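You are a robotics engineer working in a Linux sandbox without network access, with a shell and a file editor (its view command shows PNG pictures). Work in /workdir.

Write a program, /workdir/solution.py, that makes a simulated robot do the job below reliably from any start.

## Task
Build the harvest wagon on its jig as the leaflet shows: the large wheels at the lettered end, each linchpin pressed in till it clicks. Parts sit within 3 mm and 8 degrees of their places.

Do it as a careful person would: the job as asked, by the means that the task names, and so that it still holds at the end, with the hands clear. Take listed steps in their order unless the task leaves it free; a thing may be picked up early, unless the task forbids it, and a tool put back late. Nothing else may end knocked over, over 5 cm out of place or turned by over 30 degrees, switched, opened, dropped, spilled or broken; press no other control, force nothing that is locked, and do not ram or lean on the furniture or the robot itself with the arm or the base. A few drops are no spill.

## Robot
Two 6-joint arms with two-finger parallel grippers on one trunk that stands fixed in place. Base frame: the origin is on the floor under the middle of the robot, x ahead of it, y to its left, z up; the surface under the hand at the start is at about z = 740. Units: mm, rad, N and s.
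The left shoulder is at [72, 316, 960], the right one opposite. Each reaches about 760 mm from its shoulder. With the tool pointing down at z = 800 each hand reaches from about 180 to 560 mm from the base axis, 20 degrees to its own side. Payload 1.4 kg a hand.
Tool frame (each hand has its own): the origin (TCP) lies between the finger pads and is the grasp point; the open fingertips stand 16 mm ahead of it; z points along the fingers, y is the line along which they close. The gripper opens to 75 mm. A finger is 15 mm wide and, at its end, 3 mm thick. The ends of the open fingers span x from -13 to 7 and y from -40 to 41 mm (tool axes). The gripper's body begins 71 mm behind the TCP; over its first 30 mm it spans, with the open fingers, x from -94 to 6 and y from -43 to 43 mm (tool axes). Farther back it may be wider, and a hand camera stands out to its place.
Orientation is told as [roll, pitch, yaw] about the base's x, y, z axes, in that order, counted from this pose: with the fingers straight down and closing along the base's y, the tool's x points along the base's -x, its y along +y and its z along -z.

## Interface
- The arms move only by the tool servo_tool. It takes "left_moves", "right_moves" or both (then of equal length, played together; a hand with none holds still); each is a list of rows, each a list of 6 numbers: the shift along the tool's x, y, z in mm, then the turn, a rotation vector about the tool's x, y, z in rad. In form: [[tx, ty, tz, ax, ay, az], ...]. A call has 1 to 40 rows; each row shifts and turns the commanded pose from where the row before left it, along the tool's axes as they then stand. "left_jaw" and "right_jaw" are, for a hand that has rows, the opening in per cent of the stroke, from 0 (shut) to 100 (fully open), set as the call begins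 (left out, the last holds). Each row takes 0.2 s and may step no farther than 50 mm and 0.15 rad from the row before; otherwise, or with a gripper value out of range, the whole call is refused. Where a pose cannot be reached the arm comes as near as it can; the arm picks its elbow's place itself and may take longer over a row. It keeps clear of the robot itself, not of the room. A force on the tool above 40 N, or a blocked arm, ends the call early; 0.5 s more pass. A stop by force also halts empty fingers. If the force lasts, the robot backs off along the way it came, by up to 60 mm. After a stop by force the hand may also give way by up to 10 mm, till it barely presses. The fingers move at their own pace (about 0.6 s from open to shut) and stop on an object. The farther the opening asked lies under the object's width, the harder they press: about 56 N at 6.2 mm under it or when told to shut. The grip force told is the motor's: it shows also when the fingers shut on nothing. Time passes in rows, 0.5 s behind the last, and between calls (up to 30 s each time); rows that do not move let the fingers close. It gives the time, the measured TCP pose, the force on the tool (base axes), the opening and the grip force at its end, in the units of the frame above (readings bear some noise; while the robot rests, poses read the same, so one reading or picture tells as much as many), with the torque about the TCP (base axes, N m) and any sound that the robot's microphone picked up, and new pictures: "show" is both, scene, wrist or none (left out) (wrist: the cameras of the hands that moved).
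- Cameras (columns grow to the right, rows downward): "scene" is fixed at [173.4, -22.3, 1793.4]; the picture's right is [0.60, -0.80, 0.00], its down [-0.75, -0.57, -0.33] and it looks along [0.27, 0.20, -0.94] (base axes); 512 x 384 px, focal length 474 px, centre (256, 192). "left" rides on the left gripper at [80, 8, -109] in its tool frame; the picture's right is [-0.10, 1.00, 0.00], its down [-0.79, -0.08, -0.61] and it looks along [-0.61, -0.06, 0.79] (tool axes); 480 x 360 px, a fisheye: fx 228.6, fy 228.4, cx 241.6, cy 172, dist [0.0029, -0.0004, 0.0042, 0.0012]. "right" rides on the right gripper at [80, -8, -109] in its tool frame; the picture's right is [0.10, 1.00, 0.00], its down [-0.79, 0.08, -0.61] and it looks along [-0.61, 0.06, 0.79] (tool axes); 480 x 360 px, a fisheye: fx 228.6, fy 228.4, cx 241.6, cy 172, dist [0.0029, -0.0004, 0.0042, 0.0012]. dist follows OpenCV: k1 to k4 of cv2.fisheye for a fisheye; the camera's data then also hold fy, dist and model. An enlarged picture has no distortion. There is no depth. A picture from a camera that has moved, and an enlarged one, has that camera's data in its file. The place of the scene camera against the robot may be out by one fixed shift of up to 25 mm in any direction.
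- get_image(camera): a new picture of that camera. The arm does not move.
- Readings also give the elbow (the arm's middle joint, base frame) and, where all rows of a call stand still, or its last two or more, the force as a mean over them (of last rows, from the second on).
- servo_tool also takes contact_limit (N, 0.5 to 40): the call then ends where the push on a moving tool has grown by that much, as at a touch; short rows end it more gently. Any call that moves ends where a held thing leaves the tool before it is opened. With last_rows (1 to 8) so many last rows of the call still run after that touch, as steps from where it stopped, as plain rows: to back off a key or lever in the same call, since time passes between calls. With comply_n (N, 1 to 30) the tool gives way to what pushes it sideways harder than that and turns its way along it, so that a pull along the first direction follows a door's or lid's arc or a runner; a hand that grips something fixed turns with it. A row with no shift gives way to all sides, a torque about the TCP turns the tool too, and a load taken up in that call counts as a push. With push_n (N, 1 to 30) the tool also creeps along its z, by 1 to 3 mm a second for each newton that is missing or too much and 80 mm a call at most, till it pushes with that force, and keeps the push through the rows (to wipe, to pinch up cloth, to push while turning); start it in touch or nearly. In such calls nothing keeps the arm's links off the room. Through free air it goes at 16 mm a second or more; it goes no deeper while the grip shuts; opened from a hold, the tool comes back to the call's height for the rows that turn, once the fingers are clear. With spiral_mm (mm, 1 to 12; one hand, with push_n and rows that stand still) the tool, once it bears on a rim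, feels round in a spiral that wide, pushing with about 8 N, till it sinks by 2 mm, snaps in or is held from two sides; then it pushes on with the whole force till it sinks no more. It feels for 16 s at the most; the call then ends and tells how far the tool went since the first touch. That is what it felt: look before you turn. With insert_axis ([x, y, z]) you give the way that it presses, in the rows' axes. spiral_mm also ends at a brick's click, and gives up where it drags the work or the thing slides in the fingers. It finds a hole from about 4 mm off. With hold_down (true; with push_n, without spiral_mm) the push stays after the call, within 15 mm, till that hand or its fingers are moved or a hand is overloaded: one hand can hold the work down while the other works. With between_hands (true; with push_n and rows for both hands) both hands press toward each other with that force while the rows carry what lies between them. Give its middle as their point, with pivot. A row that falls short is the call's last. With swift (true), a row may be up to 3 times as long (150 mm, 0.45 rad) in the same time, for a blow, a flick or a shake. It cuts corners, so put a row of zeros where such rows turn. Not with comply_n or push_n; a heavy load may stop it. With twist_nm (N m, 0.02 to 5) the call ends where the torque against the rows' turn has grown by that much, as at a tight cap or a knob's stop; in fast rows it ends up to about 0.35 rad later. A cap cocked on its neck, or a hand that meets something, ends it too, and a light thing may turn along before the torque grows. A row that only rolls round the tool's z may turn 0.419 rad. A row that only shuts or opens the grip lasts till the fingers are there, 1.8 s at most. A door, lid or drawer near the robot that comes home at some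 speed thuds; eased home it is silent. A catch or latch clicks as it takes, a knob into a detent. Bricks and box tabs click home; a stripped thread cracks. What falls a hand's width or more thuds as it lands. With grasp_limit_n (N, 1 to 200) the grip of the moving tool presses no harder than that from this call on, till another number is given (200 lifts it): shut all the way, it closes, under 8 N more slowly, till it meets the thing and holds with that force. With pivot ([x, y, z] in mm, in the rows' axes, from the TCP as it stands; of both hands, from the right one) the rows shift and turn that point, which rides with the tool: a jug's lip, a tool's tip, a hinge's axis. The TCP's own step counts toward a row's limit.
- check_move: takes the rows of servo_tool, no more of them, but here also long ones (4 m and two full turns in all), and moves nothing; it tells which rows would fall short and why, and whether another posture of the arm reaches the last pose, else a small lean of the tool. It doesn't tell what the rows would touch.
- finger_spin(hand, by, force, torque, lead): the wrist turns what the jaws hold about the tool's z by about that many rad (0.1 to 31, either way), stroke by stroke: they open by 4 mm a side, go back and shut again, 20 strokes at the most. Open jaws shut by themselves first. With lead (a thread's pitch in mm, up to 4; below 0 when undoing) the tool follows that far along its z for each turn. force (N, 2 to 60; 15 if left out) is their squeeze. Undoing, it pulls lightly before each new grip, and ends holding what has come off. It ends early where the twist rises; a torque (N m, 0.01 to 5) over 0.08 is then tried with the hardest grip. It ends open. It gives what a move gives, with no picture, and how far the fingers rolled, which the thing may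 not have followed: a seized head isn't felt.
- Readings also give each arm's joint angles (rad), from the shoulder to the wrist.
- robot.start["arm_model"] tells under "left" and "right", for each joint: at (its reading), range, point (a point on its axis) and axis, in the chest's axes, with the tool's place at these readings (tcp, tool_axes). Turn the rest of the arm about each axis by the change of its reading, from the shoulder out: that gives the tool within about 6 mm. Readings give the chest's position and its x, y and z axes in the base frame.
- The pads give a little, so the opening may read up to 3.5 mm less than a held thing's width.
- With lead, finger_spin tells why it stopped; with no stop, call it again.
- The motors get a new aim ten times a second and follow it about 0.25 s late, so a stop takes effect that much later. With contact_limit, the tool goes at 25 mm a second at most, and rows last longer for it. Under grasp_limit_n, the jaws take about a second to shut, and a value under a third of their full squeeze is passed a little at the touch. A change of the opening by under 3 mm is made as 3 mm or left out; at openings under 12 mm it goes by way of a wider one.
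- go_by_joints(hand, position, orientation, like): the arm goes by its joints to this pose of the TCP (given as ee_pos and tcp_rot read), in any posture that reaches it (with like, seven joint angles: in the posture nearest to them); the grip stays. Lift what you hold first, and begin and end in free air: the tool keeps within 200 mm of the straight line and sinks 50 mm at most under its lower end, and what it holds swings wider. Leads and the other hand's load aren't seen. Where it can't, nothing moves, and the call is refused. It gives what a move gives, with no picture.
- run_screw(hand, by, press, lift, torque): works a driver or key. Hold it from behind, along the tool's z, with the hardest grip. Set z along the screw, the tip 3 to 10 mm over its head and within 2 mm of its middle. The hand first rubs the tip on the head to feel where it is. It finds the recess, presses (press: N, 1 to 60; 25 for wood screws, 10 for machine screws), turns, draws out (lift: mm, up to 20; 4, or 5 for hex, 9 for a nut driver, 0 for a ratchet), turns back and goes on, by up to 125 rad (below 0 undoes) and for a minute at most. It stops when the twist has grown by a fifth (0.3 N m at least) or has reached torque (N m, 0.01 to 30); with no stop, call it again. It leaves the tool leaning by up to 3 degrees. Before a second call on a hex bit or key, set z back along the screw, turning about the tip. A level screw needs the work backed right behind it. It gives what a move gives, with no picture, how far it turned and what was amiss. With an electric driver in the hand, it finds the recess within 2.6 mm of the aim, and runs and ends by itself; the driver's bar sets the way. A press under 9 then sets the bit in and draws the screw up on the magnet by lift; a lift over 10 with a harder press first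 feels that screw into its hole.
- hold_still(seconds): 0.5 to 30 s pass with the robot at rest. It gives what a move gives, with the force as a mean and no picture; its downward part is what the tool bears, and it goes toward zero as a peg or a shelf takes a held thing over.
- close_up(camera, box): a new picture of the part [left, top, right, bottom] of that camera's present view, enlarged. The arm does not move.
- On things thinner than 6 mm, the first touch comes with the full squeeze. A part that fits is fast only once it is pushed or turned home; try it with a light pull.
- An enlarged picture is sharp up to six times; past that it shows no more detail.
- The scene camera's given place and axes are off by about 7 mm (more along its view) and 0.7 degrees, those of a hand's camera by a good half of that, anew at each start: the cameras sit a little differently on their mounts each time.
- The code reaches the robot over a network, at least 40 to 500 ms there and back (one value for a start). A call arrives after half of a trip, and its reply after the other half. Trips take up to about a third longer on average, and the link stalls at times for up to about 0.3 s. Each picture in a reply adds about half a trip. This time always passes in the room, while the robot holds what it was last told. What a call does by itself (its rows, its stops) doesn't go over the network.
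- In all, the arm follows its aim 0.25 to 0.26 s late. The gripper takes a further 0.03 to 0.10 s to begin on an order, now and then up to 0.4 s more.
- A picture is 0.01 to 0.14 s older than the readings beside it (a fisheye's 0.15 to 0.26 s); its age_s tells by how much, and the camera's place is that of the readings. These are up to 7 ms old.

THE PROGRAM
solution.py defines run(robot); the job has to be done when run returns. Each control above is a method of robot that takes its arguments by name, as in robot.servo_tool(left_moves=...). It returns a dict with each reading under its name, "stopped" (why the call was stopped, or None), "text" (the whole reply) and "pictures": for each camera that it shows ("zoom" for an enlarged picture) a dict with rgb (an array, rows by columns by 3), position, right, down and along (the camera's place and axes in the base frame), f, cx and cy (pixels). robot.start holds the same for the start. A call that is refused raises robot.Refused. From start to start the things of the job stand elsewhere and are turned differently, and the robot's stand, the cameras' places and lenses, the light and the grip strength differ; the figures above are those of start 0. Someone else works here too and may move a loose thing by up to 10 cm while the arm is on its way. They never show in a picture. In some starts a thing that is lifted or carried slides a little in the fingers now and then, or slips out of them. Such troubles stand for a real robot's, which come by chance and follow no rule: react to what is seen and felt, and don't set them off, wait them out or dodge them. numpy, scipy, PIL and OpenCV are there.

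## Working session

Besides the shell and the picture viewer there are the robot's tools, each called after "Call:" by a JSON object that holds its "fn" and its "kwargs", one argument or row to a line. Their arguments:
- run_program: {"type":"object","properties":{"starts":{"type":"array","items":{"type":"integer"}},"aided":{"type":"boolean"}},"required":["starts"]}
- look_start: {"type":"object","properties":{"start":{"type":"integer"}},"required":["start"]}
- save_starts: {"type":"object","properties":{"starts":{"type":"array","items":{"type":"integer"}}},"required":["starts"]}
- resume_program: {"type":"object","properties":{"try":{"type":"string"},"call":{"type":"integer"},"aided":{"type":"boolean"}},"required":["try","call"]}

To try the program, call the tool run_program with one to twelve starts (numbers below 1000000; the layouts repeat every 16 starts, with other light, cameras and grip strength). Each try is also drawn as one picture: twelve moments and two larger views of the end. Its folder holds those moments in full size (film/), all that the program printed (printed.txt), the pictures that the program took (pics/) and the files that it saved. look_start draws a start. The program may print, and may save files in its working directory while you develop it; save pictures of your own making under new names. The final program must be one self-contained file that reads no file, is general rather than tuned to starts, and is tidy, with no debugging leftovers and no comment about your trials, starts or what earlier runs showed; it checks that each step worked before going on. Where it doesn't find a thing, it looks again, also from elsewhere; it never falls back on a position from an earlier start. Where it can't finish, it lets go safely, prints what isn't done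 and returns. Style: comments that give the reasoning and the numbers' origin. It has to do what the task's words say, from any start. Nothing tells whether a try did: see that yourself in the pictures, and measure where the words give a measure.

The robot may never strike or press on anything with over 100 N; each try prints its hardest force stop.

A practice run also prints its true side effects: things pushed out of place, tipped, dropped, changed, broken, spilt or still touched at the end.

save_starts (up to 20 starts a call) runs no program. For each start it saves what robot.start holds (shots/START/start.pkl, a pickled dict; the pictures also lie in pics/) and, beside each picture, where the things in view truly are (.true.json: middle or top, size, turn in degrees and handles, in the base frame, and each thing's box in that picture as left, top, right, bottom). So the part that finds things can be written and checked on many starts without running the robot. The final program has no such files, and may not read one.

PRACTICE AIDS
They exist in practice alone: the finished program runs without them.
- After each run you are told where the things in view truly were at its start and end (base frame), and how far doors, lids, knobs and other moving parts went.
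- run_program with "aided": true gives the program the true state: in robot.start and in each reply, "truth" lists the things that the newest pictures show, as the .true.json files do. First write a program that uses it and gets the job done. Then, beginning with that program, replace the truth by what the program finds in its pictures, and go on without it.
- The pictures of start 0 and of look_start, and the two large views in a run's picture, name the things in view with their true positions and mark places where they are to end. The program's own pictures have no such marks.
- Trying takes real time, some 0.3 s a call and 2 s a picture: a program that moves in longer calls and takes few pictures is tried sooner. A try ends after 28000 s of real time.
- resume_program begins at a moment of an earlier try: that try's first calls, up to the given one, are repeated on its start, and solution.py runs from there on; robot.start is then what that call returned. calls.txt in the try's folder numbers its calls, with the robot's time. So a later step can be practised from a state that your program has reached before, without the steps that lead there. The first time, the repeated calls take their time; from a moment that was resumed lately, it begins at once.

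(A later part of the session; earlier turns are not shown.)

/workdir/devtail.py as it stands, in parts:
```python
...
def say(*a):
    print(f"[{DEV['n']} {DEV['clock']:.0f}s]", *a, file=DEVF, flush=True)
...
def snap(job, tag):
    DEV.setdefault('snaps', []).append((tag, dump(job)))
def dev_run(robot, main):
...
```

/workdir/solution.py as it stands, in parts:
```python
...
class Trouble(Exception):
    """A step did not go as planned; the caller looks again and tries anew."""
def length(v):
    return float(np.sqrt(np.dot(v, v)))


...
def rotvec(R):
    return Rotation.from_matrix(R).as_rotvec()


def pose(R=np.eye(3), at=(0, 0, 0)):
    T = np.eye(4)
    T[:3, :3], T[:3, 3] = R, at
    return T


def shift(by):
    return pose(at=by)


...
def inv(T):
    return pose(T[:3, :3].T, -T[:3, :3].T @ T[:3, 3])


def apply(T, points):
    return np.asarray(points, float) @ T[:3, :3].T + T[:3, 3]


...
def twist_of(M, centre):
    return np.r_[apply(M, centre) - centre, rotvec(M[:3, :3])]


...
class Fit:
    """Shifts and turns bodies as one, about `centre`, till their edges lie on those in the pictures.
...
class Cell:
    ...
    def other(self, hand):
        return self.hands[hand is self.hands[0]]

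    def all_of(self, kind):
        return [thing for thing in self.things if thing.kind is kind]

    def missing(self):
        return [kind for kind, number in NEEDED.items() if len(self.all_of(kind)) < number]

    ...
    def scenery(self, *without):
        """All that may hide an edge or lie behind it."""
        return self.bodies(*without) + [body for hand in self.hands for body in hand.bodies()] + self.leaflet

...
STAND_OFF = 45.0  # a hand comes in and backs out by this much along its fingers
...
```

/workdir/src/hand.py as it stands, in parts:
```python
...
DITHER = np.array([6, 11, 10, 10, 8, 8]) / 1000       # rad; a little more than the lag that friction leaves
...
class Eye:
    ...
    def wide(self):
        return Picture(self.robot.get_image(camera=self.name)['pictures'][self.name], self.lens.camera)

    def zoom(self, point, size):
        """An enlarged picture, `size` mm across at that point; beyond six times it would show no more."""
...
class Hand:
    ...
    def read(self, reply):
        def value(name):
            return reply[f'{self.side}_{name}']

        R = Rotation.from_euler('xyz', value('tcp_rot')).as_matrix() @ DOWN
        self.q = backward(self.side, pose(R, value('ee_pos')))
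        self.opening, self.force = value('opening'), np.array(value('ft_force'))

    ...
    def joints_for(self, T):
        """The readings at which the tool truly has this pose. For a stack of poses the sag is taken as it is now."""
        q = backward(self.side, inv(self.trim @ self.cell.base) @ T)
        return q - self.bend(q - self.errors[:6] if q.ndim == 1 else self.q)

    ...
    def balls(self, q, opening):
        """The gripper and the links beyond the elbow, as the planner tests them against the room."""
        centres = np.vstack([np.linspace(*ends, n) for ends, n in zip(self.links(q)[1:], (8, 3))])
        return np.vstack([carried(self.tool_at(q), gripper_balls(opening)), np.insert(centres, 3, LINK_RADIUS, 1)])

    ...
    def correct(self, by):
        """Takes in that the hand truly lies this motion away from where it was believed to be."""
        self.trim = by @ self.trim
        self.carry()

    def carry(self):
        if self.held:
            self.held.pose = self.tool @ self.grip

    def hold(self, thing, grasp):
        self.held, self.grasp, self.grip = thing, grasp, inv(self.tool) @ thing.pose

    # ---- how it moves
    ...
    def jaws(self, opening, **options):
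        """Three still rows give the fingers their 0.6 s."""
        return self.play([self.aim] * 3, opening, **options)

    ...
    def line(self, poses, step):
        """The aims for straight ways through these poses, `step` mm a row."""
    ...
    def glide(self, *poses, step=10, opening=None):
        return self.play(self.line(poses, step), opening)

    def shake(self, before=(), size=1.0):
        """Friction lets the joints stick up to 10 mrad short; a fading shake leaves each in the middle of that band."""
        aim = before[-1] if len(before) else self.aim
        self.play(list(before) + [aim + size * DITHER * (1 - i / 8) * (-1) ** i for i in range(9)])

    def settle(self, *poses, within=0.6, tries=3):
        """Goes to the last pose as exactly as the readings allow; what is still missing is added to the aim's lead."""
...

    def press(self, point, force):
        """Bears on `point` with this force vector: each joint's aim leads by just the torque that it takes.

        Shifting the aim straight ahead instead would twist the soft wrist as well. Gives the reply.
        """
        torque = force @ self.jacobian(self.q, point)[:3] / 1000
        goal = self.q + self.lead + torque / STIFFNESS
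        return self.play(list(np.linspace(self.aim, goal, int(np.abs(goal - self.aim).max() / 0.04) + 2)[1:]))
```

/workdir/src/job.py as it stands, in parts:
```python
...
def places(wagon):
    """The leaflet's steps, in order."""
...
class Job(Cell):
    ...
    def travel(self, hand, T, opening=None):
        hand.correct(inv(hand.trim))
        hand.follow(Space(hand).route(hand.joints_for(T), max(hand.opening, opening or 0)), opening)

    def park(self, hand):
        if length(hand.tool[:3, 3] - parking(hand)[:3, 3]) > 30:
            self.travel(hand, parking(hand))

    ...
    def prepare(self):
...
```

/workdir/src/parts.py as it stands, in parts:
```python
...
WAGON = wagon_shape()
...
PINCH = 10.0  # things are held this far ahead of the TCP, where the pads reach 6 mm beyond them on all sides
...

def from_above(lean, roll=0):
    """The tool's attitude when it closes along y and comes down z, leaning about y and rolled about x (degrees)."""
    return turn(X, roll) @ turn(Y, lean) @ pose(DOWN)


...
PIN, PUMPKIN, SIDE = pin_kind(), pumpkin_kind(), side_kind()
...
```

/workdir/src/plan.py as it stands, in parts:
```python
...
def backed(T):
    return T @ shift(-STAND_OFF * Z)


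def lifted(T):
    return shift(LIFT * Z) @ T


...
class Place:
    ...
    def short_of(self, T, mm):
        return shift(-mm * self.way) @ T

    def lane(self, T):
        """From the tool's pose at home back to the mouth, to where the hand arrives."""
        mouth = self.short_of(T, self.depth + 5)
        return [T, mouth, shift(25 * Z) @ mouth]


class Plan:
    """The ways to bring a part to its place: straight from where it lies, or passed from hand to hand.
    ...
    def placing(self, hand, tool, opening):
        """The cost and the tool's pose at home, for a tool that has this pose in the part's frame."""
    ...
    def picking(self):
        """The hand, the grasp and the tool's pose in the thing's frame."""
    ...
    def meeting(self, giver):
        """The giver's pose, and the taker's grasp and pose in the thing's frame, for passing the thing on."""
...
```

```bash
cd /workdir; cat src/plan.py src/job.py; cat build.py devtail.py
```

```text
# ---------------------------------------------------------------------------------------------------- planning

MARGIN = 18.0     # kept on long ways, where the arm trails and is known to a few millimetres only
STAND_OFF = 45.0  # a hand comes in and backs out by this much along its fingers
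LIFT = 40.0
GAZE = unit((-0.29, 0, 0.96))   # from the camera, in the tool's axes: near the picture's middle, clear of the fingers


def strain(hand, T):
    """How awkward each of a stack of tool poses is for the arm; infinite where it can't take them."""
    spare = room(hand.joints_for(T))
    return np.where(spare > 0.06, 0.1 / np.maximum(spare, 0.06) + 1.5 * (1 + T[..., 2, 2]), np.inf)


def cheapest(cost, most):
    """The indices of the finite costs, in rising order."""
    order = np.argsort(cost, axis=None)[:most]
    return [np.unravel_index(i, cost.shape) for i in order if np.isfinite(cost.flat[i])]


def attitudes(most_lean):
    """Tool orientations all round, the fingers leaning up to that many degrees from straight down."""
    leans = [rot(np.radians((a, b, 0))) for a, b in itertools.product(range(-90, 91, 15), repeat=2)
             if np.hypot(a, b) <= most_lean]
    return np.array([pose(R @ rot(Z * np.radians(yaw)) @ DOWN) for R in leans for yaw in range(0, 360, 20)])


def parking(hand):
    """A tool pose out to the hand's own side, away from the other's work."""
    y = hand.cell.wagon[1, 3]
    return pose(DOWN, (250, np.clip(y + 370, 300, 520) if hand.side == 'left' else min(y - 420, -300), 1010))


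def backed(T):
    return T @ shift(-STAND_OFF * Z)


def lifted(T):
    return shift(LIFT * Z) @ T


class Space:
    """What one hand has to keep clear of. The other arm is taken as it stands, or with the tool pose given."""

    def __init__(self, hand, other_at=None, without=None):
        cell, other = hand.cell, hand.cell.other(hand)
        self.hand = hand
        self.bodies = (cell.bodies(hand.held, without) + cell.surroundings()
                       + other.bodies(None if other_at is None else other.joints_for(other_at)))

    def clearance(self, q, opening, loaded=False):
        balls = self.hand.balls(q, opening)
        if loaded and self.hand.held:
            balls = np.vstack([balls, carried(self.hand.tool_at(q) @ self.hand.grip, self.hand.held.kind.balls)])
        return gap(balls, self.bodies)

    def allows(self, poses, opening, margin=2.0):
        """Whether the hand can go straight through these poses. The first is the tightest and is tried first."""
        way = poses[:1]
        for T in poses[1:]:
            way += between(way[-1], T, 14, 0.2)
        joints = (self.hand.joints_for(T) for T in way)
        return all(room(q) > 0.02 and self.clearance(q, opening) > margin for q in joints)

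    def route(self, goal, opening):
        """Joint readings that lead to `goal` by straight ways in joint space, round all that is in the way."""
        hand = self.hand
        ends = [hand.q, goal]
        tips = [hand.tool_at(q) for q in ends]
        tight = [self.clearance(q, opening, True) for q in ends]

        @functools.cache
        def passable(i, j):
            a, b = nodes[i], nodes[j]
            for q in np.linspace(a, b, int(np.abs(b - a) @ (500, 500, 450, 250, 180, 100) / 25) + 3)[1:]:
                # An end may lie nearer to something than the margin; from there the way has to draw off.
                at = hand.tool_at(q)[:3, 3]
                need = min([MARGIN] + [c - 2 + length(at - T[:3, 3]) / 8 for c, T in zip(tight, tips)])
                if self.clearance(q, opening, True) < need:
                    return False
            return True

        random = np.random.default_rng(0)
        vias = [hand.joints_for(shift(way) @ T) for T in tips
                for way in (50 * Z, 110 * Z, 170 * Z, -60 * T[:3, 2], 100 * Z - 70 * X)]
        vias += [ends[0] + (goal - ends[0]) * random.random() + random.normal((0, -0.3, 0, 0, 0, 0), 0.35)
                 for _ in range(50)]
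        nodes = ends + [q for q in vias if room(q) > 0]
        far = cdist(*2 * [np.array(nodes) * (1, 1, 1, 0.5, 0.5, 0.3)]) + 0.15
        inner = range(2, len(nodes))
        ways = [(0, *via, 1) for n in range(3) for via in itertools.permutations(inner, n)]
        for way in sorted(ways, key=lambda way: far[way[:-1], way[1:]].sum()):
            if all(passable(*leg) for leg in zip(way, way[1:])):
                return [nodes[i] for i in way[1:]]
        raise Trouble(f'the {hand.side} arm finds no free way')


def viewpoints(hand, target, distances, margin):
    """Tool poses from which the hand's camera looks at `target`, the easiest first."""
    space = Space(hand)
    poses = np.concatenate([shift(target) @ attitudes(45) @ shift(-hand.mount[:3, 3] - d * GAZE) for d in distances])
    cost = strain(hand, poses)
    return (poses[i] for i in cheapest(cost, 600) if space.allows([poses[i]], 75, margin))


class Place:
    """Where a part is to end, in the world: it goes in along `way` and is `depth` mm in when it is home."""

    def __init__(self, name, kind, T, way, depth):
        self.name, self.kind, self.pose, self.way, self.depth = name, kind, T, way, depth
        self.thing = None

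    def short_of(self, T, mm):
        return shift(-mm * self.way) @ T

    def lane(self, T):
        """From the tool's pose at home back to the mouth, to where the hand arrives."""
        mouth = self.short_of(T, self.depth + 5)
        return [T, mouth, shift(25 * Z) @ mouth]


class Plan:
    """The ways to bring a part to its place: straight from where it lies, or passed from hand to hand.

    A lying pin has to be turned upright, and one arm may reach a part while only the other reaches its place.
    """
    HANDOVER = 1.5   # what one counts for, on the scale of strain()

    def __init__(self, cell, thing, place):
        self.cell, self.thing, self.place, self.kind = cell, thing, place, place.kind
        grasps = self.kind.grasps
        self.tools = np.array([grasp.tool for grasp in grasps])
        self.spaces = {hand: Space(hand, parking(cell.other(hand)), thing) for hand in cell.hands}
        own = np.array([grasp.cost for grasp in grasps])
        self.finish = {hand: own + [self.placing(hand, grasp.tool, grasp.release)[0] for grasp in grasps]
                       for hand in cell.hands}
        # Two hands can hold a part at once if they take it far enough apart, or round a wide part.
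        points, widths = (np.array([getattr(grasp, key) for grasp in grasps]) for key in ('point', 'width'))
        step = own[:, None] + np.where((cdist(points, points) > 15) | (widths > 30) | (widths > 30)[:, None],
                                       self.HANDOVER, np.inf)
        self.onward = dict(self.finish)   # the cost of all that follows on a grasp
        for _ in range(2):
            self.onward = {hand: np.minimum(self.finish[hand], (step + self.onward[cell.other(hand)]).min(1))
                           for hand in cell.hands}

    def placing(self, hand, tool, opening):
        """The cost and the tool's pose at home, for a tool that has this pose in the part's frame."""
        poses = self.place.pose @ self.kind.alike @ tool
        cost = np.maximum(strain(hand, poses), strain(hand, self.place.short_of(poses, self.place.depth)))
        space = self.spaces[hand]
        for i in cheapest(cost, 96):
            if space.allows([poses[i], backed(poses[i])], opening) and space.allows(self.place.lane(poses[i]), opening):
                return cost[i], poses[i]
        return np.inf, None

    def picking(self):
        """The hand, the grasp and the tool's pose in the thing's frame."""
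        tools, hands = self.kind.alike[:, None] @ self.tools, self.cell.hands
        cost = np.array([strain(hand, self.thing.pose @ tools) + self.onward[hand] for hand in hands])
        for h, i, g in cheapest(cost, 3000):
            T, grasp, space = self.thing.pose @ tools[i, g], self.kind.grasps[g], self.spaces[hands[h]]
            if space.allows([T, backed(T)], grasp.opening) and space.allows([T, lifted(T)], grasp.opening):
                return hands[h], grasp, tools[i, g]
        raise Trouble(f'the {self.kind.name} cannot be brought to its place')

    def meeting(self, giver):
        """The giver's pose, and the taker's grasp and pose in the thing's frame, for passing the thing on."""
        taker = self.cell.other(giver)
        tools = self.kind.alike[::2 if self.kind.round else 1, None] @ self.tools
        relative = giver.grip @ tools
        giving = gripper(np.eye(4), giver.grasp.release)

        @functools.cache
        def fits(i, g):
            """The fingers pass each other, coming and going, and the taker's camera sees what it is to take."""
            T, balls = relative[i, g], gripper_balls(self.kind.grasps[g].opening)
            eye = apply(T, taker.mount[:3, 3])
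            sight = apply(T, PINCH * Z) - eye
            return (all(gap(carried(M, balls), giving) > 3 for mm in (0, 10, 25, STAND_OFF)
                        for M in (T @ shift(-mm * Z), shift(mm * Z) @ T))
                    and cast(giving, eye, unit(sight)[None], floor=-1e4)[0][0] > length(sight) + 10)

        x = self.cell.wagon[0, 3]
        for spot in ((max(x - 130, 370), 0, 880), (max(x - 130, 370), 0, 940), (max(x - 60, 420), 0, 980)):
            poses = shift(spot) @ attitudes(75) @ shift(-PINCH * Z)
            poses = poses[np.isfinite(strain(giver, poses))]
            cost = (strain(giver, poses)[:, None, None] + strain(taker, poses[:, None, None] @ relative)
                    + self.onward[taker])
            for i, g in cheapest(cost.min(0), 2000):
                for k, in cheapest(cost[:, i, g], 12) if fits(i, g) else ():
                    if self.can_meet(giver, poses[k], poses[k] @ relative[i, g], self.kind.grasps[g].opening):
                        return poses[k], self.kind.grasps[g], tools[i, g]
        raise Trouble(f'the hands find no way to pass the {self.kind.name}')

    def can_meet(self, giver, G, T, opening):
        taker = self.cell.other(giver)
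        # The robot guards its hands against each other by its readings, so they have to be apart there as well.
        as_read = [forward(hand.side, hand.joints_for(P)) for hand, P in ((giver, G), (taker, T))]
        balls, giving = gripper_balls(opening), gripper(as_read[0], giver.grasp.release)
        if any(gap(carried(M, balls), giving) < 3 for mm in (0, 10, 25)
               for M in (as_read[1] @ shift(-mm * Z), shift(mm * as_read[0][:3, 2]) @ as_read[1])):
            return False
        return (Space(taker, G, self.thing).allows([T, backed(T)], opening)
                and Space(giver, T).allows([G, backed(G)], giver.grasp.release)
                and Space(giver, parking(taker)).clearance(giver.joints_for(G), giver.opening, True) > MARGIN)


# ----------------------------------------------------------------------------------------------------- the job

def places(wagon):
    """The leaflet's steps, in order."""
    steps, sides = [], (('left', 1), ('right', -1))
    for kind, end in ((LARGE, 'rear'), (SMALL, 'front')):
        x, z = AXLES[kind.name]
        steps += [(f'{end} {side} wheel', kind, shift((x, s * WHEEL_HOME, z)) @ ON_AXLE, -s * Y,
                   AXLE_END + HUB - WHEEL_HOME) for side, s in sides]
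        steps += [(f'{end} {side} linchpin', PIN, shift((x, s * PIN_HOLE, z + AXLE_RADIUS)), -Z, 13) for side, s in sides]
    steps.append(('pumpkin', PUMPKIN, shift(BED_TOP * Z), -Z, 14.5))
    steps += [(f'{side} stake side', SIDE, shift((0, s * SOCKETS[1], BED_TOP - 13.4)), -Z, 13.4) for side, s in sides]
    return [Place(name, kind, wagon @ T, wagon[:3, :3] @ way, depth) for name, kind, T, way, depth in steps]


class Job(Cell):

    # ---- getting about

    def travel(self, hand, T, opening=None):
        hand.correct(inv(hand.trim))
        hand.follow(Space(hand).route(hand.joints_for(T), max(hand.opening, opening or 0)), opening)

    def park(self, hand):
        if length(hand.tool[:3, 3] - parking(hand)[:3, 3]) > 30:
            self.travel(hand, parking(hand))

    # ---- getting ready

    def prepare(self):
        scene = Picture(self.robot.start['pictures']['scene'])
        self.find_wagon(scene)
        if self.wagon is None:
            raise Trouble('the wagon was not found')
        self.find_leaflet(scene)
        for hand in self.hands:
            self.park(self.other(hand))
            self.measure(hand)
        scene.camera = self.base @ scene.told
        self.sight_wagon([scene], (15, 15, 15, 0.012, 0.012, 0.012), 25)
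        self.scene_camera = scene.camera
        self.find_leaflet(scene)
        self.search()

    def measure(self, hand):
        """Looks at the wagon from postures as unlike as may be, since the joints' readings are some degrees off."""
        centre, visited, tips = apply(self.wagon, 50 * Z), [], []
        for _ in range(8):
            choice = np.array(list(itertools.islice(viewpoints(hand, centre, (340, 410, 480), 29), 150)))
            weights = (2, 2, 2, 1, 1, 0.5)
            novelty = cdist(hand.joints_for(choice) * weights, np.reshape(visited, (-1, 6)) * weights).min(1, initial=9)
            self.travel(hand, choice[novelty.argmax()], 75)
            hand.shake()
            visited.append(hand.q)
            wide = hand.eye().wide()
            if not self.sight_wagon([wide], (20, 20, 20, 0.05, 0.05, 0.05), 25 if len(tips) > 1 else 60):
                continue
            zoom = Eye(self.robot, hand.side, wide.camera).zoom(centre, 280)
            fit = self.sight_wagon([wide, zoom], (10, 10, 10, 0.03, 0.03, 0.03), 0)
            if fit:
                self.sightings.append((hand, hand.q, wide.camera, fit.covariance))
                tips.append(hand.view_fingertips())
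                done = len(tips) >= 4 and hand.place_camera(tips)
                self.calibrate()
                self.survey(Eye(self.robot, hand.side, wide.camera), wide)
                if done:
                    return
        raise Trouble(f'the {hand.side} arm could not be calibrated')

    def search(self):
        if self.missing():
            eye = Eye(self.robot, 'scene', self.scene_camera)
            self.survey(eye, eye.wide())
import sys,os
src=''.join(open(f'/workdir/src/{f}.py').read() for f in 'kin vis parts hand cell plan job'.split())
if len(sys.argv)>1:
    src+=open('/workdir/devtail.py').read()+open(sys.argv[1]).read()
compile(src,'solution.py','exec')
open('/workdir/solution.py','w').write(src); print(src.count('\n'),'lines')


# ================================================================= development only
import pickle, time, traceback, os, sys
np.set_printoptions(precision=2, suppress=True, linewidth=170)
DEV = dict(n=0, log=[], fits=0, t0=time.time(), clock=0, quiet=False)
DEVF = open('dev.txt', 'w') if __name__ != 'dev' else sys.stdout
def say(*a):
    print(f"[{DEV['n']} {DEV['clock']:.0f}s]", *a, file=DEVF, flush=True)
class Rec:
    def __init__(s, robot):
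        s.r = robot; s.start = robot.start; s.Refused = robot.Refused
    def __getattr__(s, n):
        f = getattr(s.r, n)
        def g(**k):
            DEV['n'] += 1
            try:
                o = f(**k)
            except s.Refused as e:
                DEV['log'].append((n, k, str(e))); raise
            small = dict(o); small['pictures'] = {c: {a: b for a, b in p.items() if a != 'rgb'} for c, p in o.get('pictures', {}).items()}
            DEV['log'].append((n, k, small)); DEV['clock'] = o.get('clock', DEV['clock'])
            odd = [l for l in o.get('text', '').split('\n') if not l.startswith(('clock', 'left_', 'right_', 'chest', 'left joints', 'right joints'))]
            if n == 'servo_tool' and (odd or o.get('stopped')): say('TEXT', odd, o.get('stopped'))
            for c, p in o.get('pictures', {}).items(): p['call'] = DEV['n']
            return o
        return g
_pinit = Picture.__init__
def _pi(self, data, camera=None):
    _pinit(self, data, camera); self.call = data.get('call', 0); DEV.setdefault('pics', {})[self.call] = self
Picture.__init__ = _pi
_finit = Fit.__init__
def _name(shape):
    for k, v in globals().items():
        if v is shape or (isinstance(v, Kind) and v.shape is shape): return k
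    return 'TIPS'
def _fi(self, pictures, bodies, others, centre, *a, **k):
    _finit(self, pictures, bodies, others, centre, *a, **k)
    tw = twist_of(self.motion, centre); who = sys._getframe(1).f_code.co_name
    sd = np.sqrt(np.diag(self.covariance))
    if who not in ('best_of', 'find_wagon', 'review') or DEV.get('all'):
        say(f'  fit {_name(bodies[0][0])} {who} pics {[p.call for p in pictures]} agree {self.agreement:.2f} n {self.count}/{self.expected} move', tw[:3], np.degrees(tw[3:]), 'sd', sd[:3])
    for line in getattr(self, 'lines', []):
        if hasattr(line, 'home'):
            DEV.setdefault('marks', []).append((line.picture.call, _name(bodies[0][0]), who, self.agreement,
                line.picture.project(apply(self.motion, line.home)).astype(np.float32), line.found.astype(np.float32), line.normal.astype(np.float16), line.sure.astype(np.float16)))
Fit.__init__ = _fi
def dump(job):
    return dict(wagon=job.wagon, base=job.base, scene=getattr(job, 'scene_camera', None), leaflet=[b[0][0].corners for b in job.leaflet],
        things=[(t.kind.name, t.pose, t.mounted) for t in job.things], call=DEV['n'],
        hands=[dict(errors=h.errors, seat=h.seat, trim=h.trim, q=h.q, aim=h.aim, lead=h.lead, opening=h.opening, grip=h.grip,
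                    held=job.things.index(h.held) if h.held else None) for h in job.hands])
def snap(job, tag):
    DEV.setdefault('snaps', []).append((tag, dump(job)))
def dev_run(robot, main):
    job = Job(Rec(robot))
    try:
        main(job)
    except Exception:
        say(traceback.format_exc()); print('CRASH', traceback.format_exc().split('\n')[-2])
    snap(job, 'end')
    say('real', round(time.time() - DEV['t0']), 'cpu', round(time.process_time()), 'pictures', sum(len(l[2]['pictures']) for l in DEV['log'] if isinstance(l[2], dict)))
    DEV['cams'] = {k: p.camera for k, p in DEV['pics'].items()}
    pickle.dump({k: DEV.get(k) for k in ('log', 'marks', 'snaps', 'cams')}, open('log.pkl', 'wb'))
```

```bash
cd /workdir; cat dev.py lay.py t3.py t3.sh t5.py t6.py ov.py e_prep.py truth.py; ls runs | tail -20; ls shots
```

```text
import pickle,glob,sys,time,json,os
from mont import mont
for f in os.environ.get('MODS','kin vis parts hand cell plan job').split():
    if os.path.exists(f'/workdir/src/{f}.py'): exec(compile(open(f'/workdir/src/{f}.py').read(),f'/workdir/src/{f}.py','exec'))
np.set_printoptions(precision=2,suppress=True,linewidth=170)
def rundir(n): return glob.glob(f'/workdir/runs/{n:03d}_*')[0]
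def load(n):
    d=rundir(n); L=pickle.load(open(d+'/log.pkl','rb'))
    return L
def shot(n): return pickle.load(open(f'/workdir/shots/{n}/start.pkl','rb'))
def draw(pic,bodies,others=(),k=1,im=None):
    if im is None: im=cv2.resize(pic.colour.astype(np.uint8)[:,:,::-1],None,fx=k,fy=k,interpolation=cv2.INTER_CUBIC).copy()
    l=Outline(pic,bodies,others,4.5/k)
    if len(l.points):
        l.match(l.pixels,2); r=np.abs(((l.found-l.pixels)*l.normal).sum(1))
        for (u,v),g in zip(l.pixels,(r<1.2)&(l.sure>.25)): cv2.circle(im,(int(((u+.5)*k-.5)*16),int(((v+.5)*k-.5)*16)),12,(255,80,0) if g else (255,0,255),-1,cv2.LINE_AA,4)
    return im
def runlog(r,s):
    d=glob.glob(f'/workdir/runs/{r:03d}_start{s}')[0]; D=pickle.load(open(d+'/log.pkl','rb'))
    files=sorted((f for f in glob.glob(d+'/pics/*.png') if '/000_' not in f),key=lambda f:int(f.split('/')[-1].split('_')[0]))
    for l in D['log']:
        if isinstance(l[2],dict):
            for c,p in l[2]['pictures'].items(): p['file']=files.pop(0)
    D['dir']=d
    return D
def getpic(D,call,camera=None):
    p=dict(list(D['log'][call-1][2]['pictures'].values())[0]); p['rgb']=cv2.imread(p['file'])[:,:,::-1]
    return Picture(p,camera)
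from dev import *
from truth import truth
LAY=pickle.load(open('/workdir/v/layouts.pkl','rb'))
class FakeRobot:
    Refused=RuntimeError
    def __init__(s,n): s.start=shot(n)
def layout(n,cls=None):
    c=(cls or Job)(FakeRobot(n)); T=truth(n); g=lambda k:[t for t in T if t['name']==k]
    w,th,lf=LAY[n]; off=np.zeros(3)
    mine=[t[1][:3,3] for t in th if t[0] in('large wheel','small wheel')]
    d=[min((np.array(t['centre'])-m for m in mine),key=length) for t in g('large wheel')+g('small wheel')]
    off=np.median([v for v in d if length(v)<40],0)*(1,1,0)
    c.wagon=shift(w[:3,3]+off)
    c.leaflet=[(Shape([Solid([(x+.35*z+off[0],y+off[1],740+z) for x,y,_ in lf for z in (0,300)])]),np.eye(4))]
    for k,kind in (('large wheel',LARGE),('small wheel',SMALL)):
        for t in g(k): c.things.append(Thing(kind,shift((*t['centre'][:2],774.5 if kind is LARGE else 768.5))@turn(Z,t[TURN])@ON_AXLE))
    for t in g('stake side'):
        P=shift((*t['centre'][:2],743))@turn(Z,t[TURN]+90); c.things.append(Thing(SIDE,P))
        s=1 if t['centre'][1]>c.wagon[1,3] else -1
        c.things.append(Thing(RACK,P@shift((0,-30*s*np.sign(P[0,0]),-3))))
    for t in g('wagon pumpkin'): c.things.append(Thing(PUMPKIN,shift((*t['centre'][:2],740))))
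    for t in g('linchpin'):
        if t['centre'][2]>750: c.things.append(Thing(PIN,shift((*t['centre'][:2],756))))
        else: c.things.append(Thing(PIN,shift((*t['centre'][:2],745.5))@turn(Z,t[TURN]+PINYAW)@turn(Y,90)@shift(-1*Z)))
    for name,P in th:
        if name=='pin block': c.things.append(Thing(BLOCK,shift(off)@P))
    return c
TURN='yaw_deg' if 'yaw_deg' in truth(6)[0] else 'yaw'; PINYAW=180
if __name__=='__main__':
    D=runlog(11,6)
    for name,P,m in D['snaps'][0][1]['things']:
        if name=='linchpin': print(P[:2,3],np.degrees(np.arctan2(P[1,2],P[0,2])))
    print([(t['centre'],t[TURN]) for t in truth(6) if t['name']=='linchpin'])
    for n in range(16): c=layout(n); print(n,c.wagon[:2,3],{k.name:len(c.all_of(k)) for k in NEEDED if len(c.all_of(k))!=NEEDED[k]})
def setq(h,T): h.q=h.joints_for(T); h.carry()
def bname(c,b):
    for t in c.things:
        if t.kind.shape is b[0] and np.allclose(t.pose,b[1]): return t.kind.name
    if b[0] is WAGON: return 'wagon'
    if b[0] is CABINET: return 'cabinet'
    if c.leaflet and b[0] is c.leaflet[0][0]: return 'leaflet'
    return 'room' if len(b[0])==4 and b[0].radius>900 else 'arm'
def why(c,space,poses,opening):
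    way=poses[:1]
    for T in poses[1:]: way+=between(way[-1],T,14,.2)
    h=space.hand; nf=2*len(FINGER_BALLS[1])
    for n,T in enumerate(way):
        q=h.joints_for(T)
        if room(q)<=.02: return f'joint{np.argmin(np.minimum(q-LOWEST,HIGHEST-q))+1}@{min(n,1)}'
        B=h.balls(q,opening)
        for b in space.bodies:
            for nm,part in (('finger',B[:nf]),('palm',B[nf:-11]),('link',B[-11:])):
                if gap(part,[b])<=2:
                    k=[i for i,s in enumerate(b[0]) if gap(part,[(Shape([s]),b[1])])<=2]
                    return f'{nm}-{bname(c,b)}{k[:1]}@{min(n,1)}'
    return None
from lay import *
def lean_of(T): return round(np.degrees(np.arccos(-T[2,2])))
def gname(k,g): return f'w{g.width:.0f}c{g.cost:.1f}'
def setq(h,T): h.q=h.joints_for(T); h.carry()
for n in map(int,sys.argv[1:]):
    c=layout(n); t0=time.time(); out=[]
    for h in c.hands: setq(h,parking(h))
    for pl in places(c.wagon):
        free=[t for t in c.all_of(pl.kind) if not t.mounted]
        if not free: continue
        s=''.join(w[0] for w in pl.name.split())+':'
        try:
            th=min(free,key=lambda t:length(t.centre-pl.pose[:3,3])); P=Plan(c,th,pl); h,g,tool=P.picking(); T=th.pose@tool; setq(h,T); h.opening=g.width; h.hold(th,g); s+=f'{h.side[0].upper()}{lean_of(T)}w{g.width:.0f}'
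            for k in range(4):
                cost,T=P.placing(h,inv(h.grip),h.grasp.release); gi=pl.kind.grasps.index(h.grasp)
                if cost+h.grasp.cost<=P.onward[h][gi]+.5: break
                G,g,tool=P.meeting(h); setq(h,G); o=c.other(h); setq(o,th.pose@tool); o.opening=g.width; o.hold(th,g); h.held=None; s+=f'>({lean_of(G)},{lean_of(o.tool)})'; setq(h,parking(h)); h=o
            if T is None: raise Trouble('loop')
            s+=f'={lean_of(T)}'; setq(h,T)
        except Trouble as e: s+='FAIL '+str(e)[:12]
        for h in c.hands: h.held=None; setq(h,parking(h))
        th.pose=pl.pose; th.mounted=True; out.append(s)
    print(n,' '.join(out),round(time.time()-t0),flush=True)
(python3 t3.py 0 1 2 3 4 5 6 7 > v/o1.txt 2>&1 &  python3 t3.py 8 9 10 11 12 13 14 15 > v/o2.txt 2>&1; wait); cat v/o1.txt v/o2.txt
from lay import *
from collections import Counter
kind=globals()[sys.argv[1]]
for n in map(int,sys.argv[2:]):
    c=layout(n)
    for h in c.hands: setq(h,parking(h))
    for th in c.all_of(kind):
        tools=kind.alike[:,None]@np.array([g.tool for g in kind.grasps]); s=f'{n} {th.centre[:2].round()}'
        for h in c.hands:
            cost=strain(h,th.pose@tools); sp=Space(h,None,th); C=Counter()
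            for i,g in cheapest(cost,300):
                T=th.pose@tools[i,g]; o=kind.grasps[g].opening
                C[why(c,sp,[T,backed(T)],o) or why(c,sp,[T,lifted(T)],o) or f'ok{kind.grasps[g].width:.0f}']+=1
            s+=f' {h.side[0].upper()} {dict(C.most_common(6))}'
        print(s)
from lay import *
from collections import Counter
for a in sys.argv[1:]:
    n,k=map(int,a.split(':')); c=layout(n); PL=places(c.wagon)
    for h in c.hands: setq(h,parking(h))
    for pl in PL[:k+1]:
        free=[t for t in c.all_of(pl.kind) if not t.mounted]
        th=min(free,key=lambda t:length(t.centre-pl.pose[:3,3])) if free else None
        if pl is not PL[k] and th: th.pose=pl.pose; th.mounted=True
    kind=pl.kind; tools=kind.alike[:,None]@np.array([g.tool for g in kind.grasps]); print(n,pl.name,[(t.kind.name,(t.centre-c.wagon[:3,3])[:2].round().tolist()) for t in c.things if not t.mounted and length(t.centre-pl.pose[:3,3])<170])
    for h in c.hands:
        cost=strain(h,pl.pose@tools); sp=Space(h,None,th); C=Counter()
        for i,g in cheapest(cost,600):
            T=pl.pose@tools[i,g]; o=kind.grasps[g].release
            C[why(c,sp,[T,backed(T)],o) or why(c,sp,pl.lane(T),o) or f'ok{kind.grasps[g].width:.0f}']+=1
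        print('  ',h.side,dict(C.most_common(12)),[x for x in C.items() if x[0].startswith('ok')])
"""ov.py RUN START cols scale calls... : pictures with the fits' marks"""
import sys,glob,pickle,cv2,numpy as np
from mont import mont
d=glob.glob(f'runs/{int(sys.argv[1]):03d}_start{sys.argv[2]}')[0]; D=pickle.load(open(d+'/log.pkl','rb'))
files=sorted((f for f in glob.glob(d+'/pics/*.png') if '/000_' not in f),key=lambda f:int(f.split('/')[-1].split('_')[0]))
FILES={}
for i,l in enumerate(D['log']):
    if isinstance(l[2],dict):
        for c in l[2]['pictures']: FILES.setdefault(i+1,[]).append(files.pop(0))
FILES[0]=[d+'/pics/000_scene.png']
cols,k=int(sys.argv[3]),float(sys.argv[4]); ims=[]
for a in sys.argv[5:]:
    plain=a.endswith('p'); a=a.rstrip('p')
    for n in range(int(a.split('-')[0]),int(a.split('-')[-1])+1):
        for f in FILES.get(n,[]):
            im=cv2.resize(cv2.imread(f),None,fx=k,fy=k,interpolation=cv2.INTER_CUBIC if k>=1 else cv2.INTER_AREA)
            for call,name,who,ag,P,F,N,S in ([] if plain else D['marks'] or []):
                if call==n and (who!='best_of' or ag>.55):
                    r=np.abs(((F-P)*N).sum(1))
                    for (u,v),g in zip(P,(r<1.2)&(S>.25)): cv2.circle(im,(int(((u+.5)*k-.5)*16),int(((v+.5)*k-.5)*16)),12,(255,120,0) if g else (255,0,255),-1,cv2.LINE_AA,4)
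            cv2.putText(im,str(n),(3,14),0,0.5,(0,255,255),1); ims.append(im)
mont(ims,'v/a.png',cols,1); print(len(ims))
def main(job):
    job.prepare()
    c=apply(job.wagon,50*Z)
    for h,q,cam,cov in job.sightings:
        t=twist_of(cam@inv(h.tool_at(q)@h.mount),c); say('res',h.side,q,t[:3],np.degrees(t[3:]))
    for h in job.hands: say(h.side,np.degrees(h.errors).ravel(),h.mount[:3,3])
    say('base',twist_of(job.base,c))
    for t in job.things: say(t.kind.name,apply(inv(job.base),t.centre))
    say('missing',[k.name for k in job.missing()])
    snap(job,'prep')
    h=job.hands[1]; job.park(job.hands[0])
    P=apply(job.base,(591,-276,766.) if job.wagon[1,3]<50 else (507,-170,766.))
    choice=np.array(list(itertools.islice(viewpoints(job,h,P,(230,),20),300))); seen=[]
    for k in range(5):
        d=(choice@h.mount)[:,:3,3]
        i=cdist(d,np.reshape(seen,(-1,3))).min(1,initial=900).argmax(); seen.append(d[i])
        job.travel(h,choice[i]); h.shake(); h.eye().zoom(P,90); say('pumpkin picture')
def run(robot): dev_run(robot,main)
import json,glob,numpy as np
def truth(n):
    out={}; 
    for f in sorted(glob.glob(f'/workdir/shots/{n}/pics/*.true.json')):
        d=json.load(open(f))
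        for k,v in d.items():
            if isinstance(v,list):
                for x in v:
                    if isinstance(x,dict) and 'name' in x and ('centre' in x or 'top' in x):
                        out[(x['name'],tuple(x.get('centre',x.get('top'))))]=x
    return list(out.values())
002_start0
003_start6
004_start6
005_start6
006_start6
007_start6
008_start6
009_start0
009_start6
010_start0
010_start6
011_start0
011_start6
012_start6
012_start9
0
1
10
11
12
13
14
15
2
3
4
5
6
7
8
9
```

View /workdir/start0/pics/000_scene.png

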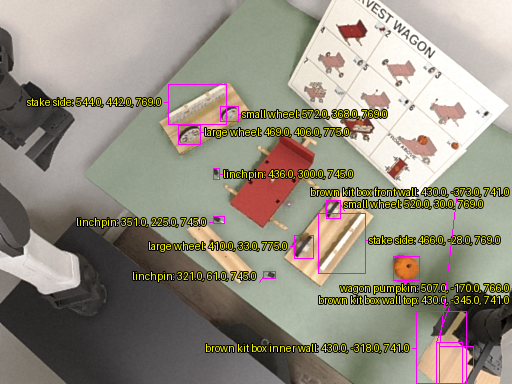

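```bash
cd /workdir; cat > build.py <<'E'
import sys,os,re
src=''.join(open(f'/workdir/src/{f}.py').read() for f in 'kin vis parts hand cell plan job'.split())
if len(sys.argv)>1:
    src+=open('/workdir/devtail.py').read()+open(sys.argv[1]).read()
    for a in sys.argv[2:]: src+='\n'+a+'\n'
else:
    src=''.join(l for l in src.splitlines(True) if not l.rstrip().endswith('#D'))
compile(src,'solution.py','exec')
open('/workdir/solution.py','w').write(src); print(src.count('\n'),'lines')
E
cat >> src/job.py <<'E'

    # ---- looking closely

    def look_at(self, hand, thing, search):
        """Refits a thing that the hand is about to take, and tells how far it was off. The hand's error is in that."""
        picture = hand.eye().zoom(thing.centre, 2 * (thing.kind.shape.radius + search) + 10)
        fit = Fit([picture], [thing.body], self.scenery(thing), thing.centre, (6, 6, 3, 0.03, 0.03, 0.1), search=search,
                  rounds=(8, 5, 3, 1.5))
        if fit.agreement < 0.55:
            raise Trouble(f'the {thing.kind.name} is not where it was')
        thing.pose = fit.motion @ thing.pose

    def check_grip(self, hand, pictures):
        """Fits the held thing. The pads fix it along their closing line; it can slide and turn between them."""
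        thing = hand.held
        fit = Fit(pictures, [thing.body], self.scenery(thing), apply(thing.pose, hand.point),
                  (2, 0.4, 2, 0.02, 0.1, 0.02), hand.tool[:3, :3], search=3, rounds=(8, 5, 3, 1.5))
        if fit.agreement < 0.5:
            raise Trouble(f'the {thing.kind.name} is not seen in the fingers')
        hand.grip = inv(hand.tool) @ fit.motion @ thing.pose
        hand.carry()
        say('   grip', apply(hand.grip, hand.point), np.degrees(rotvec((hand.grip @ hand.nominal)[:3, :3])))  #D

    def look_in(self, hand, spot, search):
        """One view of both the wagon and the held part, so that the camera's own errors cancel."""
        eye, thing = hand.eye(), hand.held
        pictures = [eye.wide(), eye.zoom((spot + thing.centre) / 2, 2 * thing.kind.shape.radius + 40)]
        fit = Fit(pictures, [(WAGON, self.wagon)], self.scenery(WAGON), spot, (4, 4, 4, 0.02, 0.02, 0.02), search=search,
                  rounds=(8, 5, 3, 1.5))
        if fit.agreement < 0.5:
            raise Trouble('the wagon is not seen well enough')
        hand.correct(inv(fit.motion))
        for picture in pictures:
            picture.camera = hand.tool @ hand.mount
        self.check_grip(hand, pictures[1:])

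    # ---- taking and passing on

    def close_on(self, hand, thing, grasp, tool):
        hand.settle(thing.pose @ tool)
        say('   at', twist_of(inv(thing.pose @ tool) @ hand.tool, PINCH * Z))  #D
        hand.jaws(0)
        say('   opening', hand.opening, grasp.width)  #D
        if not grasp.width - 4 < hand.opening < grasp.width + 2:
            raise Trouble(f'the fingers missed the {thing.kind.name}')
        hand.hold(thing, grasp, tool)

    def pick(self, plan):
        thing = plan.thing
        hand, grasp, tool = plan.picking()
        say('pick', thing.kind.name, thing.centre, hand.side, 'lean', np.degrees(np.arccos(-(thing.pose @ tool)[2, 2])).round(), grasp.point, grasp.width)  #D
        self.park(self.other(hand))
        self.travel(hand, backed(thing.pose @ tool), grasp.opening)
        hand.shake()
        self.look_at(hand, thing, 10)
        hand.settle(thing.pose @ tool @ shift(-15 * Z))
        self.look_at(hand, thing, 3)
        self.close_on(hand, thing, grasp, tool)
        hand.glide(lifted(hand.tool))
        self.check_grip(hand, [hand.eye().zoom(thing.centre, 2 * thing.kind.shape.radius + 20)])
        return hand

    def hand_over(self, plan, giver):
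        thing, taker = plan.thing, self.other(giver)
        G, grasp, tool = plan.meeting(giver)
        say('hand over', G[:3, 3], 'leans', [np.degrees(np.arccos(-T[2, 2])).round() for T in (G, G @ giver.grip @ tool)], grasp.point, grasp.width)  #D
        self.park(taker)
        self.travel(giver, G)
        giver.shake()
        self.check_grip(giver, [giver.eye().zoom(thing.centre, 2 * thing.kind.shape.radius + 20)])
        self.travel(taker, backed(thing.pose @ tool), grasp.opening)
        taker.shake()
        for mm, search in ((STAND_OFF, 12), (22, 4), (8, 2)):
            if mm < STAND_OFF:
                taker.settle(thing.pose @ tool @ shift(-mm * Z))
            picture = taker.eye().zoom(thing.centre, 2 * (thing.kind.shape.radius + search) + 10)
            fit = Fit([picture], [thing.body], self.scenery(thing), thing.centre, (4, 4, 4, 0.02, 0.02, 0.02),
                      search=search, rounds=(8, 5, 3, 1.5))
            if fit.agreement < 0.5:
                raise Trouble(f'the {taker.side} hand does not see the {thing.kind.name}')
            taker.correct(inv(fit.motion))
        self.close_on(taker, thing, grasp, tool)
        giver.held = None
        giver.jaws(giver.grasp.release)
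        giver.glide(backed(giver.tool))
        self.park(giver)
        self.check_grip(taker, [taker.eye().zoom(thing.centre, 2 * thing.kind.shape.radius + 20)])
        return taker

    # ---- putting in place

    def insert(self, plan, hand, T):
        place, thing = plan.place, plan.thing
        home = T @ hand.grip
        spot = apply(place.short_of(home, place.depth), thing.kind.nose(home, place.way))
        say('insert', place.name, hand.side, 'lean', np.degrees(np.arccos(-T[2, 2])).round(), 'q', hand.joints_for(T))  #D

        def tool(short):
            return place.short_of(home, short) @ inv(hand.grip)

        def miss():
            nose = thing.kind.nose(home, place.way)
            v = apply(thing.pose, nose) - apply(home, nose)
            tilt = np.degrees(rotvec((thing.pose @ inv(home))[:3, :3]))  #D
            say('   miss', v - (v @ place.way) * place.way, 'short', round(-v @ place.way, 2), 'tilt', tilt, 'force', hand.force)  #D
            return length(np.cross(v, place.way)), -v @ place.way

        self.travel(hand, place.lane(T)[-1])
        hand.shake()
        self.look_in(hand, spot, 8)
        hand.settle(tool(place.depth + 5))
        for _ in range(4):
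            self.look_in(hand, spot, 2)
            if miss()[0] < 0.4 and _:
                break
            hand.settle(tool(place.depth + 2), within=0.3)
        hand.creep(tool(place.depth - 8))
        self.look_in(hand, spot, 2)
        if miss()[1] > place.depth - 4:
            raise Trouble(f'the {place.name} does not go in')
        hand.creep(tool(0))
        miss()
        for force in (4, 8) if thing.kind is not PIN else (5, 10, 15, 20, 25, 30):
            reply = hand.press(apply(hand.tool, PINCH * Z), force * place.way)
            miss()
            if 'click' in reply['text']:
                break
        hand.relax()
        self.look_in(hand, spot, 2)
        miss()
        hand.jaws(hand.grasp.release)
        hand.held, thing.mounted, place.thing = None, True, thing
        hand.glide(backed(hand.tool))
        self.look_at(hand, thing, 3)
        miss()
        thing.pose = home

    def fit_part(self, place):
        thing = min((t for t in self.all_of(place.kind) if not t.mounted), key=lambda t: length(t.centre - place.pose[:3, 3]))
        plan = Plan(self, thing, place)
        hand = self.pick(plan)
        for _ in range(4):
            cost, T = plan.placing(hand, inv(hand.grip), hand.grasp.release)
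            if cost + hand.grasp.cost <= plan.onward[hand][place.kind.grasps.index(hand.grasp)] + 0.5:
                break
            hand = self.hand_over(plan, hand)
        self.insert(plan, hand, T)
E
python3 - <<'E'
import re
p='/workdir/src/hand.py'; s=open(p).read()
s=s.replace('''    def hold(self, thing, grasp):
        self.held, self.grasp, self.grip = thing, grasp, inv(self.tool) @ thing.pose
''','''    def hold(self, thing, grasp, tool):
        """Closing centres the thing and squares it to the pads, so it lies much as planned."""
        self.held, self.grasp, self.grip = thing, grasp, inv(tool)
        self.point = apply(tool @ inv(grasp.tool), grasp.point)
        self.nominal = tool  #D
        self.carry()
''')
s=s.replace('''    def press(self, point, force):''','''    def creep(self, T):
        """Goes straight there at 1 mm a row, shaking all the way, so that chamfers can guide the part."""
        aims = self.line([T], 1.5)
        self.shake([q + 0.8 * DITHER * (-1) ** i for i, q in enumerate(aims[:-1])] + aims[-1:], 0.8)

    def relax(self):
        """Takes all push off: the aim returns to where the joints are."""
        self.shake(list(np.linspace(self.aim, self.q + self.lead, 4)[1:]), 0.6)

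    def press(self, point, force):''')
open(p,'w').write(s)
p='/workdir/src/parts.py'; s=open(p).read()
s=s.replace('''

def from_above(''','''
    def nose(self, T, way):
        """The point of its axis that leads when the thing goes that way from this pose."""
        ahead = np.sign(way @ T[:3, 2])
        return Z * ahead * (self.balls[:, 2] * ahead).max()


def from_above(''',1)
open(p,'w').write(s)
E
cat > e_job.py <<'E'
STEPS=range(11)
def main(job):
    job.prepare()
    for t in job.things: say(t.kind.name,apply(inv(job.base),t.centre))
    say('missing',[k.name for k in job.missing()])
    snap(job,'prep')
    PL=places(job.wagon)
    for k in STEPS:
        say('=====',PL[k].name); job.fit_part(PL[k]); snap(job,k)
def run(robot): dev_run(robot,main)
E
python3 build.py e_job.py 'STEPS=[0,1,2,3]'
```

```text
1556 lines
```

Call:
{"fn": "run_program", "kwargs": {
  "starts": [0,9]
}}

```text
start 0: the program ran to its end; ended at 300 s after 165 calls; force stops 0; side effects: none; picture: runs/013_start0/film.png
truly, at the start (base frame, mm): large wheel middle [469.0, 406.0, 775.0], turned 160.0 degrees; small wheel middle [572.0, 368.0, 769.0], turned -20.0 degrees; stake side middle [544.0, 442.0, 769.0], turned -110.0 degrees; large wheel middle [410.0, 33.0, 775.0], turned 178.0 degrees; small wheel middle [520.0, 30.0, 769.0], turned -2.0 degrees; stake side middle [466.0, -28.0, 769.0], turned -92.0 degrees; wagon pumpkin middle [507.0, -170.0, 766.0], turned -131.0 degrees; linchpin middle [299.0, 202.0, 757.0], turned -98.0 degrees; linchpin middle [436.0, 300.0, 745.0], turned -118.0 degrees; linchpin middle [351.0, 225.0, 745.0], turned -82.0 degrees; linchpin middle [321.0, 61.0, 745.0], turned 103.0 degrees; brown kit box inner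 wall middle [430.0, -318.0, 741.0], turned to 0.0 degrees (shut 90.0, open 0.0); brown kit box wall top middle [430.0, -345.0, 741.0], turned to -0.0 degrees (shut 90.0, open 0.0); brown kit box front wall middle [430.0, -373.0, 741.0], turned to -0.0 degrees (shut 90.0, open 0.0); brown kit box right front ear middle [319.0, -371.0, 741.0], turned to -0.0 degrees (shut 90.0, open 0.0); brown kit box left front ear middle [541.0, -371.0, 741.0], turned to -0.0 degrees (shut 90.0, open 0.0)
truly, at the end (base frame, mm): large wheel middle [420.0, 229.0, 775.0], turned 180.0 degrees; small wheel middle [572.0, 367.0, 769.0], turned -20.0 degrees; stake side middle [544.0, 441.0, 769.0], turned -110.0 degrees; large wheel middle [419.0, 113.0, 776.0], turned 180.0 degrees; small wheel middle [520.0, 30.0, 769.0], turned -1.0 degrees; stake side middle [466.0, -28.0, 769.0], turned -92.0 degrees; wagon pumpkin middle [507.0, -170.0, 766.0], turned -131.0 degrees; linchpin middle [299.0, 202.0, 757.0], turned -98.0 degrees; linchpin middle [436.0, 300.0, 745.0], turned -118.0 degrees; linchpin middle [351.0, 225.0, 745.0], turned -82.0 degrees; linchpin middle [321.0, 61.0, 745.0], turned 103.0 degrees; wheel rack middle [533.0, 413.0, 748.0], turned -110.0 degrees; wagon bed middle [509.0, 170.0, 805.0], turned -90.0 degrees; linchpin block middle [296.0, 180.0, 748.0], turned -98.0 degrees; brown kit box right front ear middle [319.0, -371.0, 741.0], turned to -0.0 degrees (shut 90.0, open 0.0); wheel rack middle [467.0, 2.0, 748.0], turned -92.0 degrees
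truly, parts that move: brown kit box inner wall turns from 90 (shut) to 0 (open) degrees: 0 at the start, 0 to 0 on the way, 0 at the end; brown kit box wall top turns from 90 (shut) to 0 (open) degrees: -0 at the start, -0 to -0 on the way, -0 at the end; brown kit box front wall turns from 90 (shut) to 0 (open) degrees: -0 at the start, -0 to -0 on the way, -0 at the end; brown kit box right front ear turns from 90 (shut) to 0 (open) degrees: -0 at the start, -0 to -0 on the way, -0 at the end; brown kit box left front ear turns from 90 (shut) to 0 (open) degrees: -0 at the start, -0 to -0 on the way, -0 at the end; brown kit box right side turns from 90 (shut) to 0 (open) degrees: 0 at the start, 0 to 0 on the way, 0 at the end
CRASH <run_path>.Trouble: the linchpin is not where it was

start 9: the program ran to its end; ended at 305 s after 161 calls; force stops 0; side effects: wg wheel rear r is still touched; picture: runs/013_start9/film.png
truly, at the start (base frame, mm): large wheel middle [468.0, 234.0, 775.0], turned 173.0 degrees; small wheel middle [577.0, 222.0, 769.0], turned -7.0 degrees; stake side middle [532.0, 287.0, 769.0], turned -97.0 degrees; large wheel middle [389.0, -66.0, 775.0], turned 172.0 degrees; small wheel middle [498.0, -82.0, 769.0], turned -8.0 degrees; stake side middle [438.0, -134.0, 769.0], turned -98.0 degrees; wagon pumpkin middle [610.0, -155.0, 766.0], turned -173.0 degrees; linchpin middle [316.0, 224.0, 745.0], turned 47.0 degrees; linchpin middle [366.0, 261.0, 745.0], turned -129.0 degrees; linchpin middle [261.0, 26.0, 745.0], turned 169.0 degrees; linchpin middle [288.0, -73.0, 745.0], turned -131.0 degrees; brown kit box right front ear middle [319.0, -471.0, 741.0], turned to -0.0 degrees (shut 90.0, open 0.0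); brown kit box inner wall middle [430.0, -418.0, 741.0], turned to 0.0 degrees (shut 90.0, open 0.0); brown kit box wall top middle [430.0, -445.0, 741.0], turned to -0.0 degrees (shut 90.0, open 0.0); brown kit box front wall middle [430.0, -473.0, 741.0], turned to -0.0 degrees (shut 90.0, open 0.0); brown kit box right side middle [319.0, -578.0, 741.0], turned to 0.0 degrees (shut 90.0, open 0.0)
truly, at the end (base frame, mm): large wheel middle [420.0, 128.0, 776.0], turned 180.0 degrees; small wheel middle [577.0, 222.0, 769.0], turned -7.0 degrees; stake side middle [532.0, 287.0, 769.0], turned -97.0 degrees; large wheel middle [419.0, -25.0, 777.0], turned 138.0 degrees; small wheel middle [498.0, -82.0, 769.0], turned -9.0 degrees; stake side middle [438.0, -133.0, 769.0], turned -99.0 degrees; wagon pumpkin middle [610.0, -155.0, 766.0], turned -173.0 degrees; linchpin middle [316.0, 224.0, 745.0], turned 47.0 degrees; linchpin middle [366.0, 261.0, 745.0], turned -129.0 degrees; linchpin middle [261.0, 26.0, 745.0], turned 169.0 degrees; linchpin middle [288.0, -73.0, 745.0], turned -131.0 degrees; wheel rack middle [443.0, -103.0, 748.0], turned -99.0 degrees; wagon bed middle [509.0, 70.0, 805.0], turned -91.0 degrees; linchpin block middle [320.0, 70.0, 748.0], turned -90.0 degrees; brown kit box right front ear middle [319.0, -471.0, 741.0], turned to -0.0 degrees (shut 90.0, open 0.0); wheel rack middle [529.0, 258.0, 748.0], turned -97.0 degrees
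truly, parts that move: brown kit box right front ear turns from 90 (shut) to 0 (open) degrees: -0 at the start, -0 to -0 on the way, -0 at the end; brown kit box inner wall turns from 90 (shut) to 0 (open) degrees: 0 at the start, 0 to 0 on the way, 0 at the end; brown kit box wall top turns from 90 (shut) to 0 (open) degrees: -0 at the start, -0 to -0 on the way, -0 at the end; brown kit box front wall turns from 90 (shut) to 0 (open) degrees: -0 at the start, -0 to -0 on the way, -0 at the end; brown kit box right side turns from 90 (shut) to 0 (open) degrees: 0 at the start, 0 to 0 on the way, 0 at the end
CRASH <run_path>.Trouble: the rear right wheel does not go in
```

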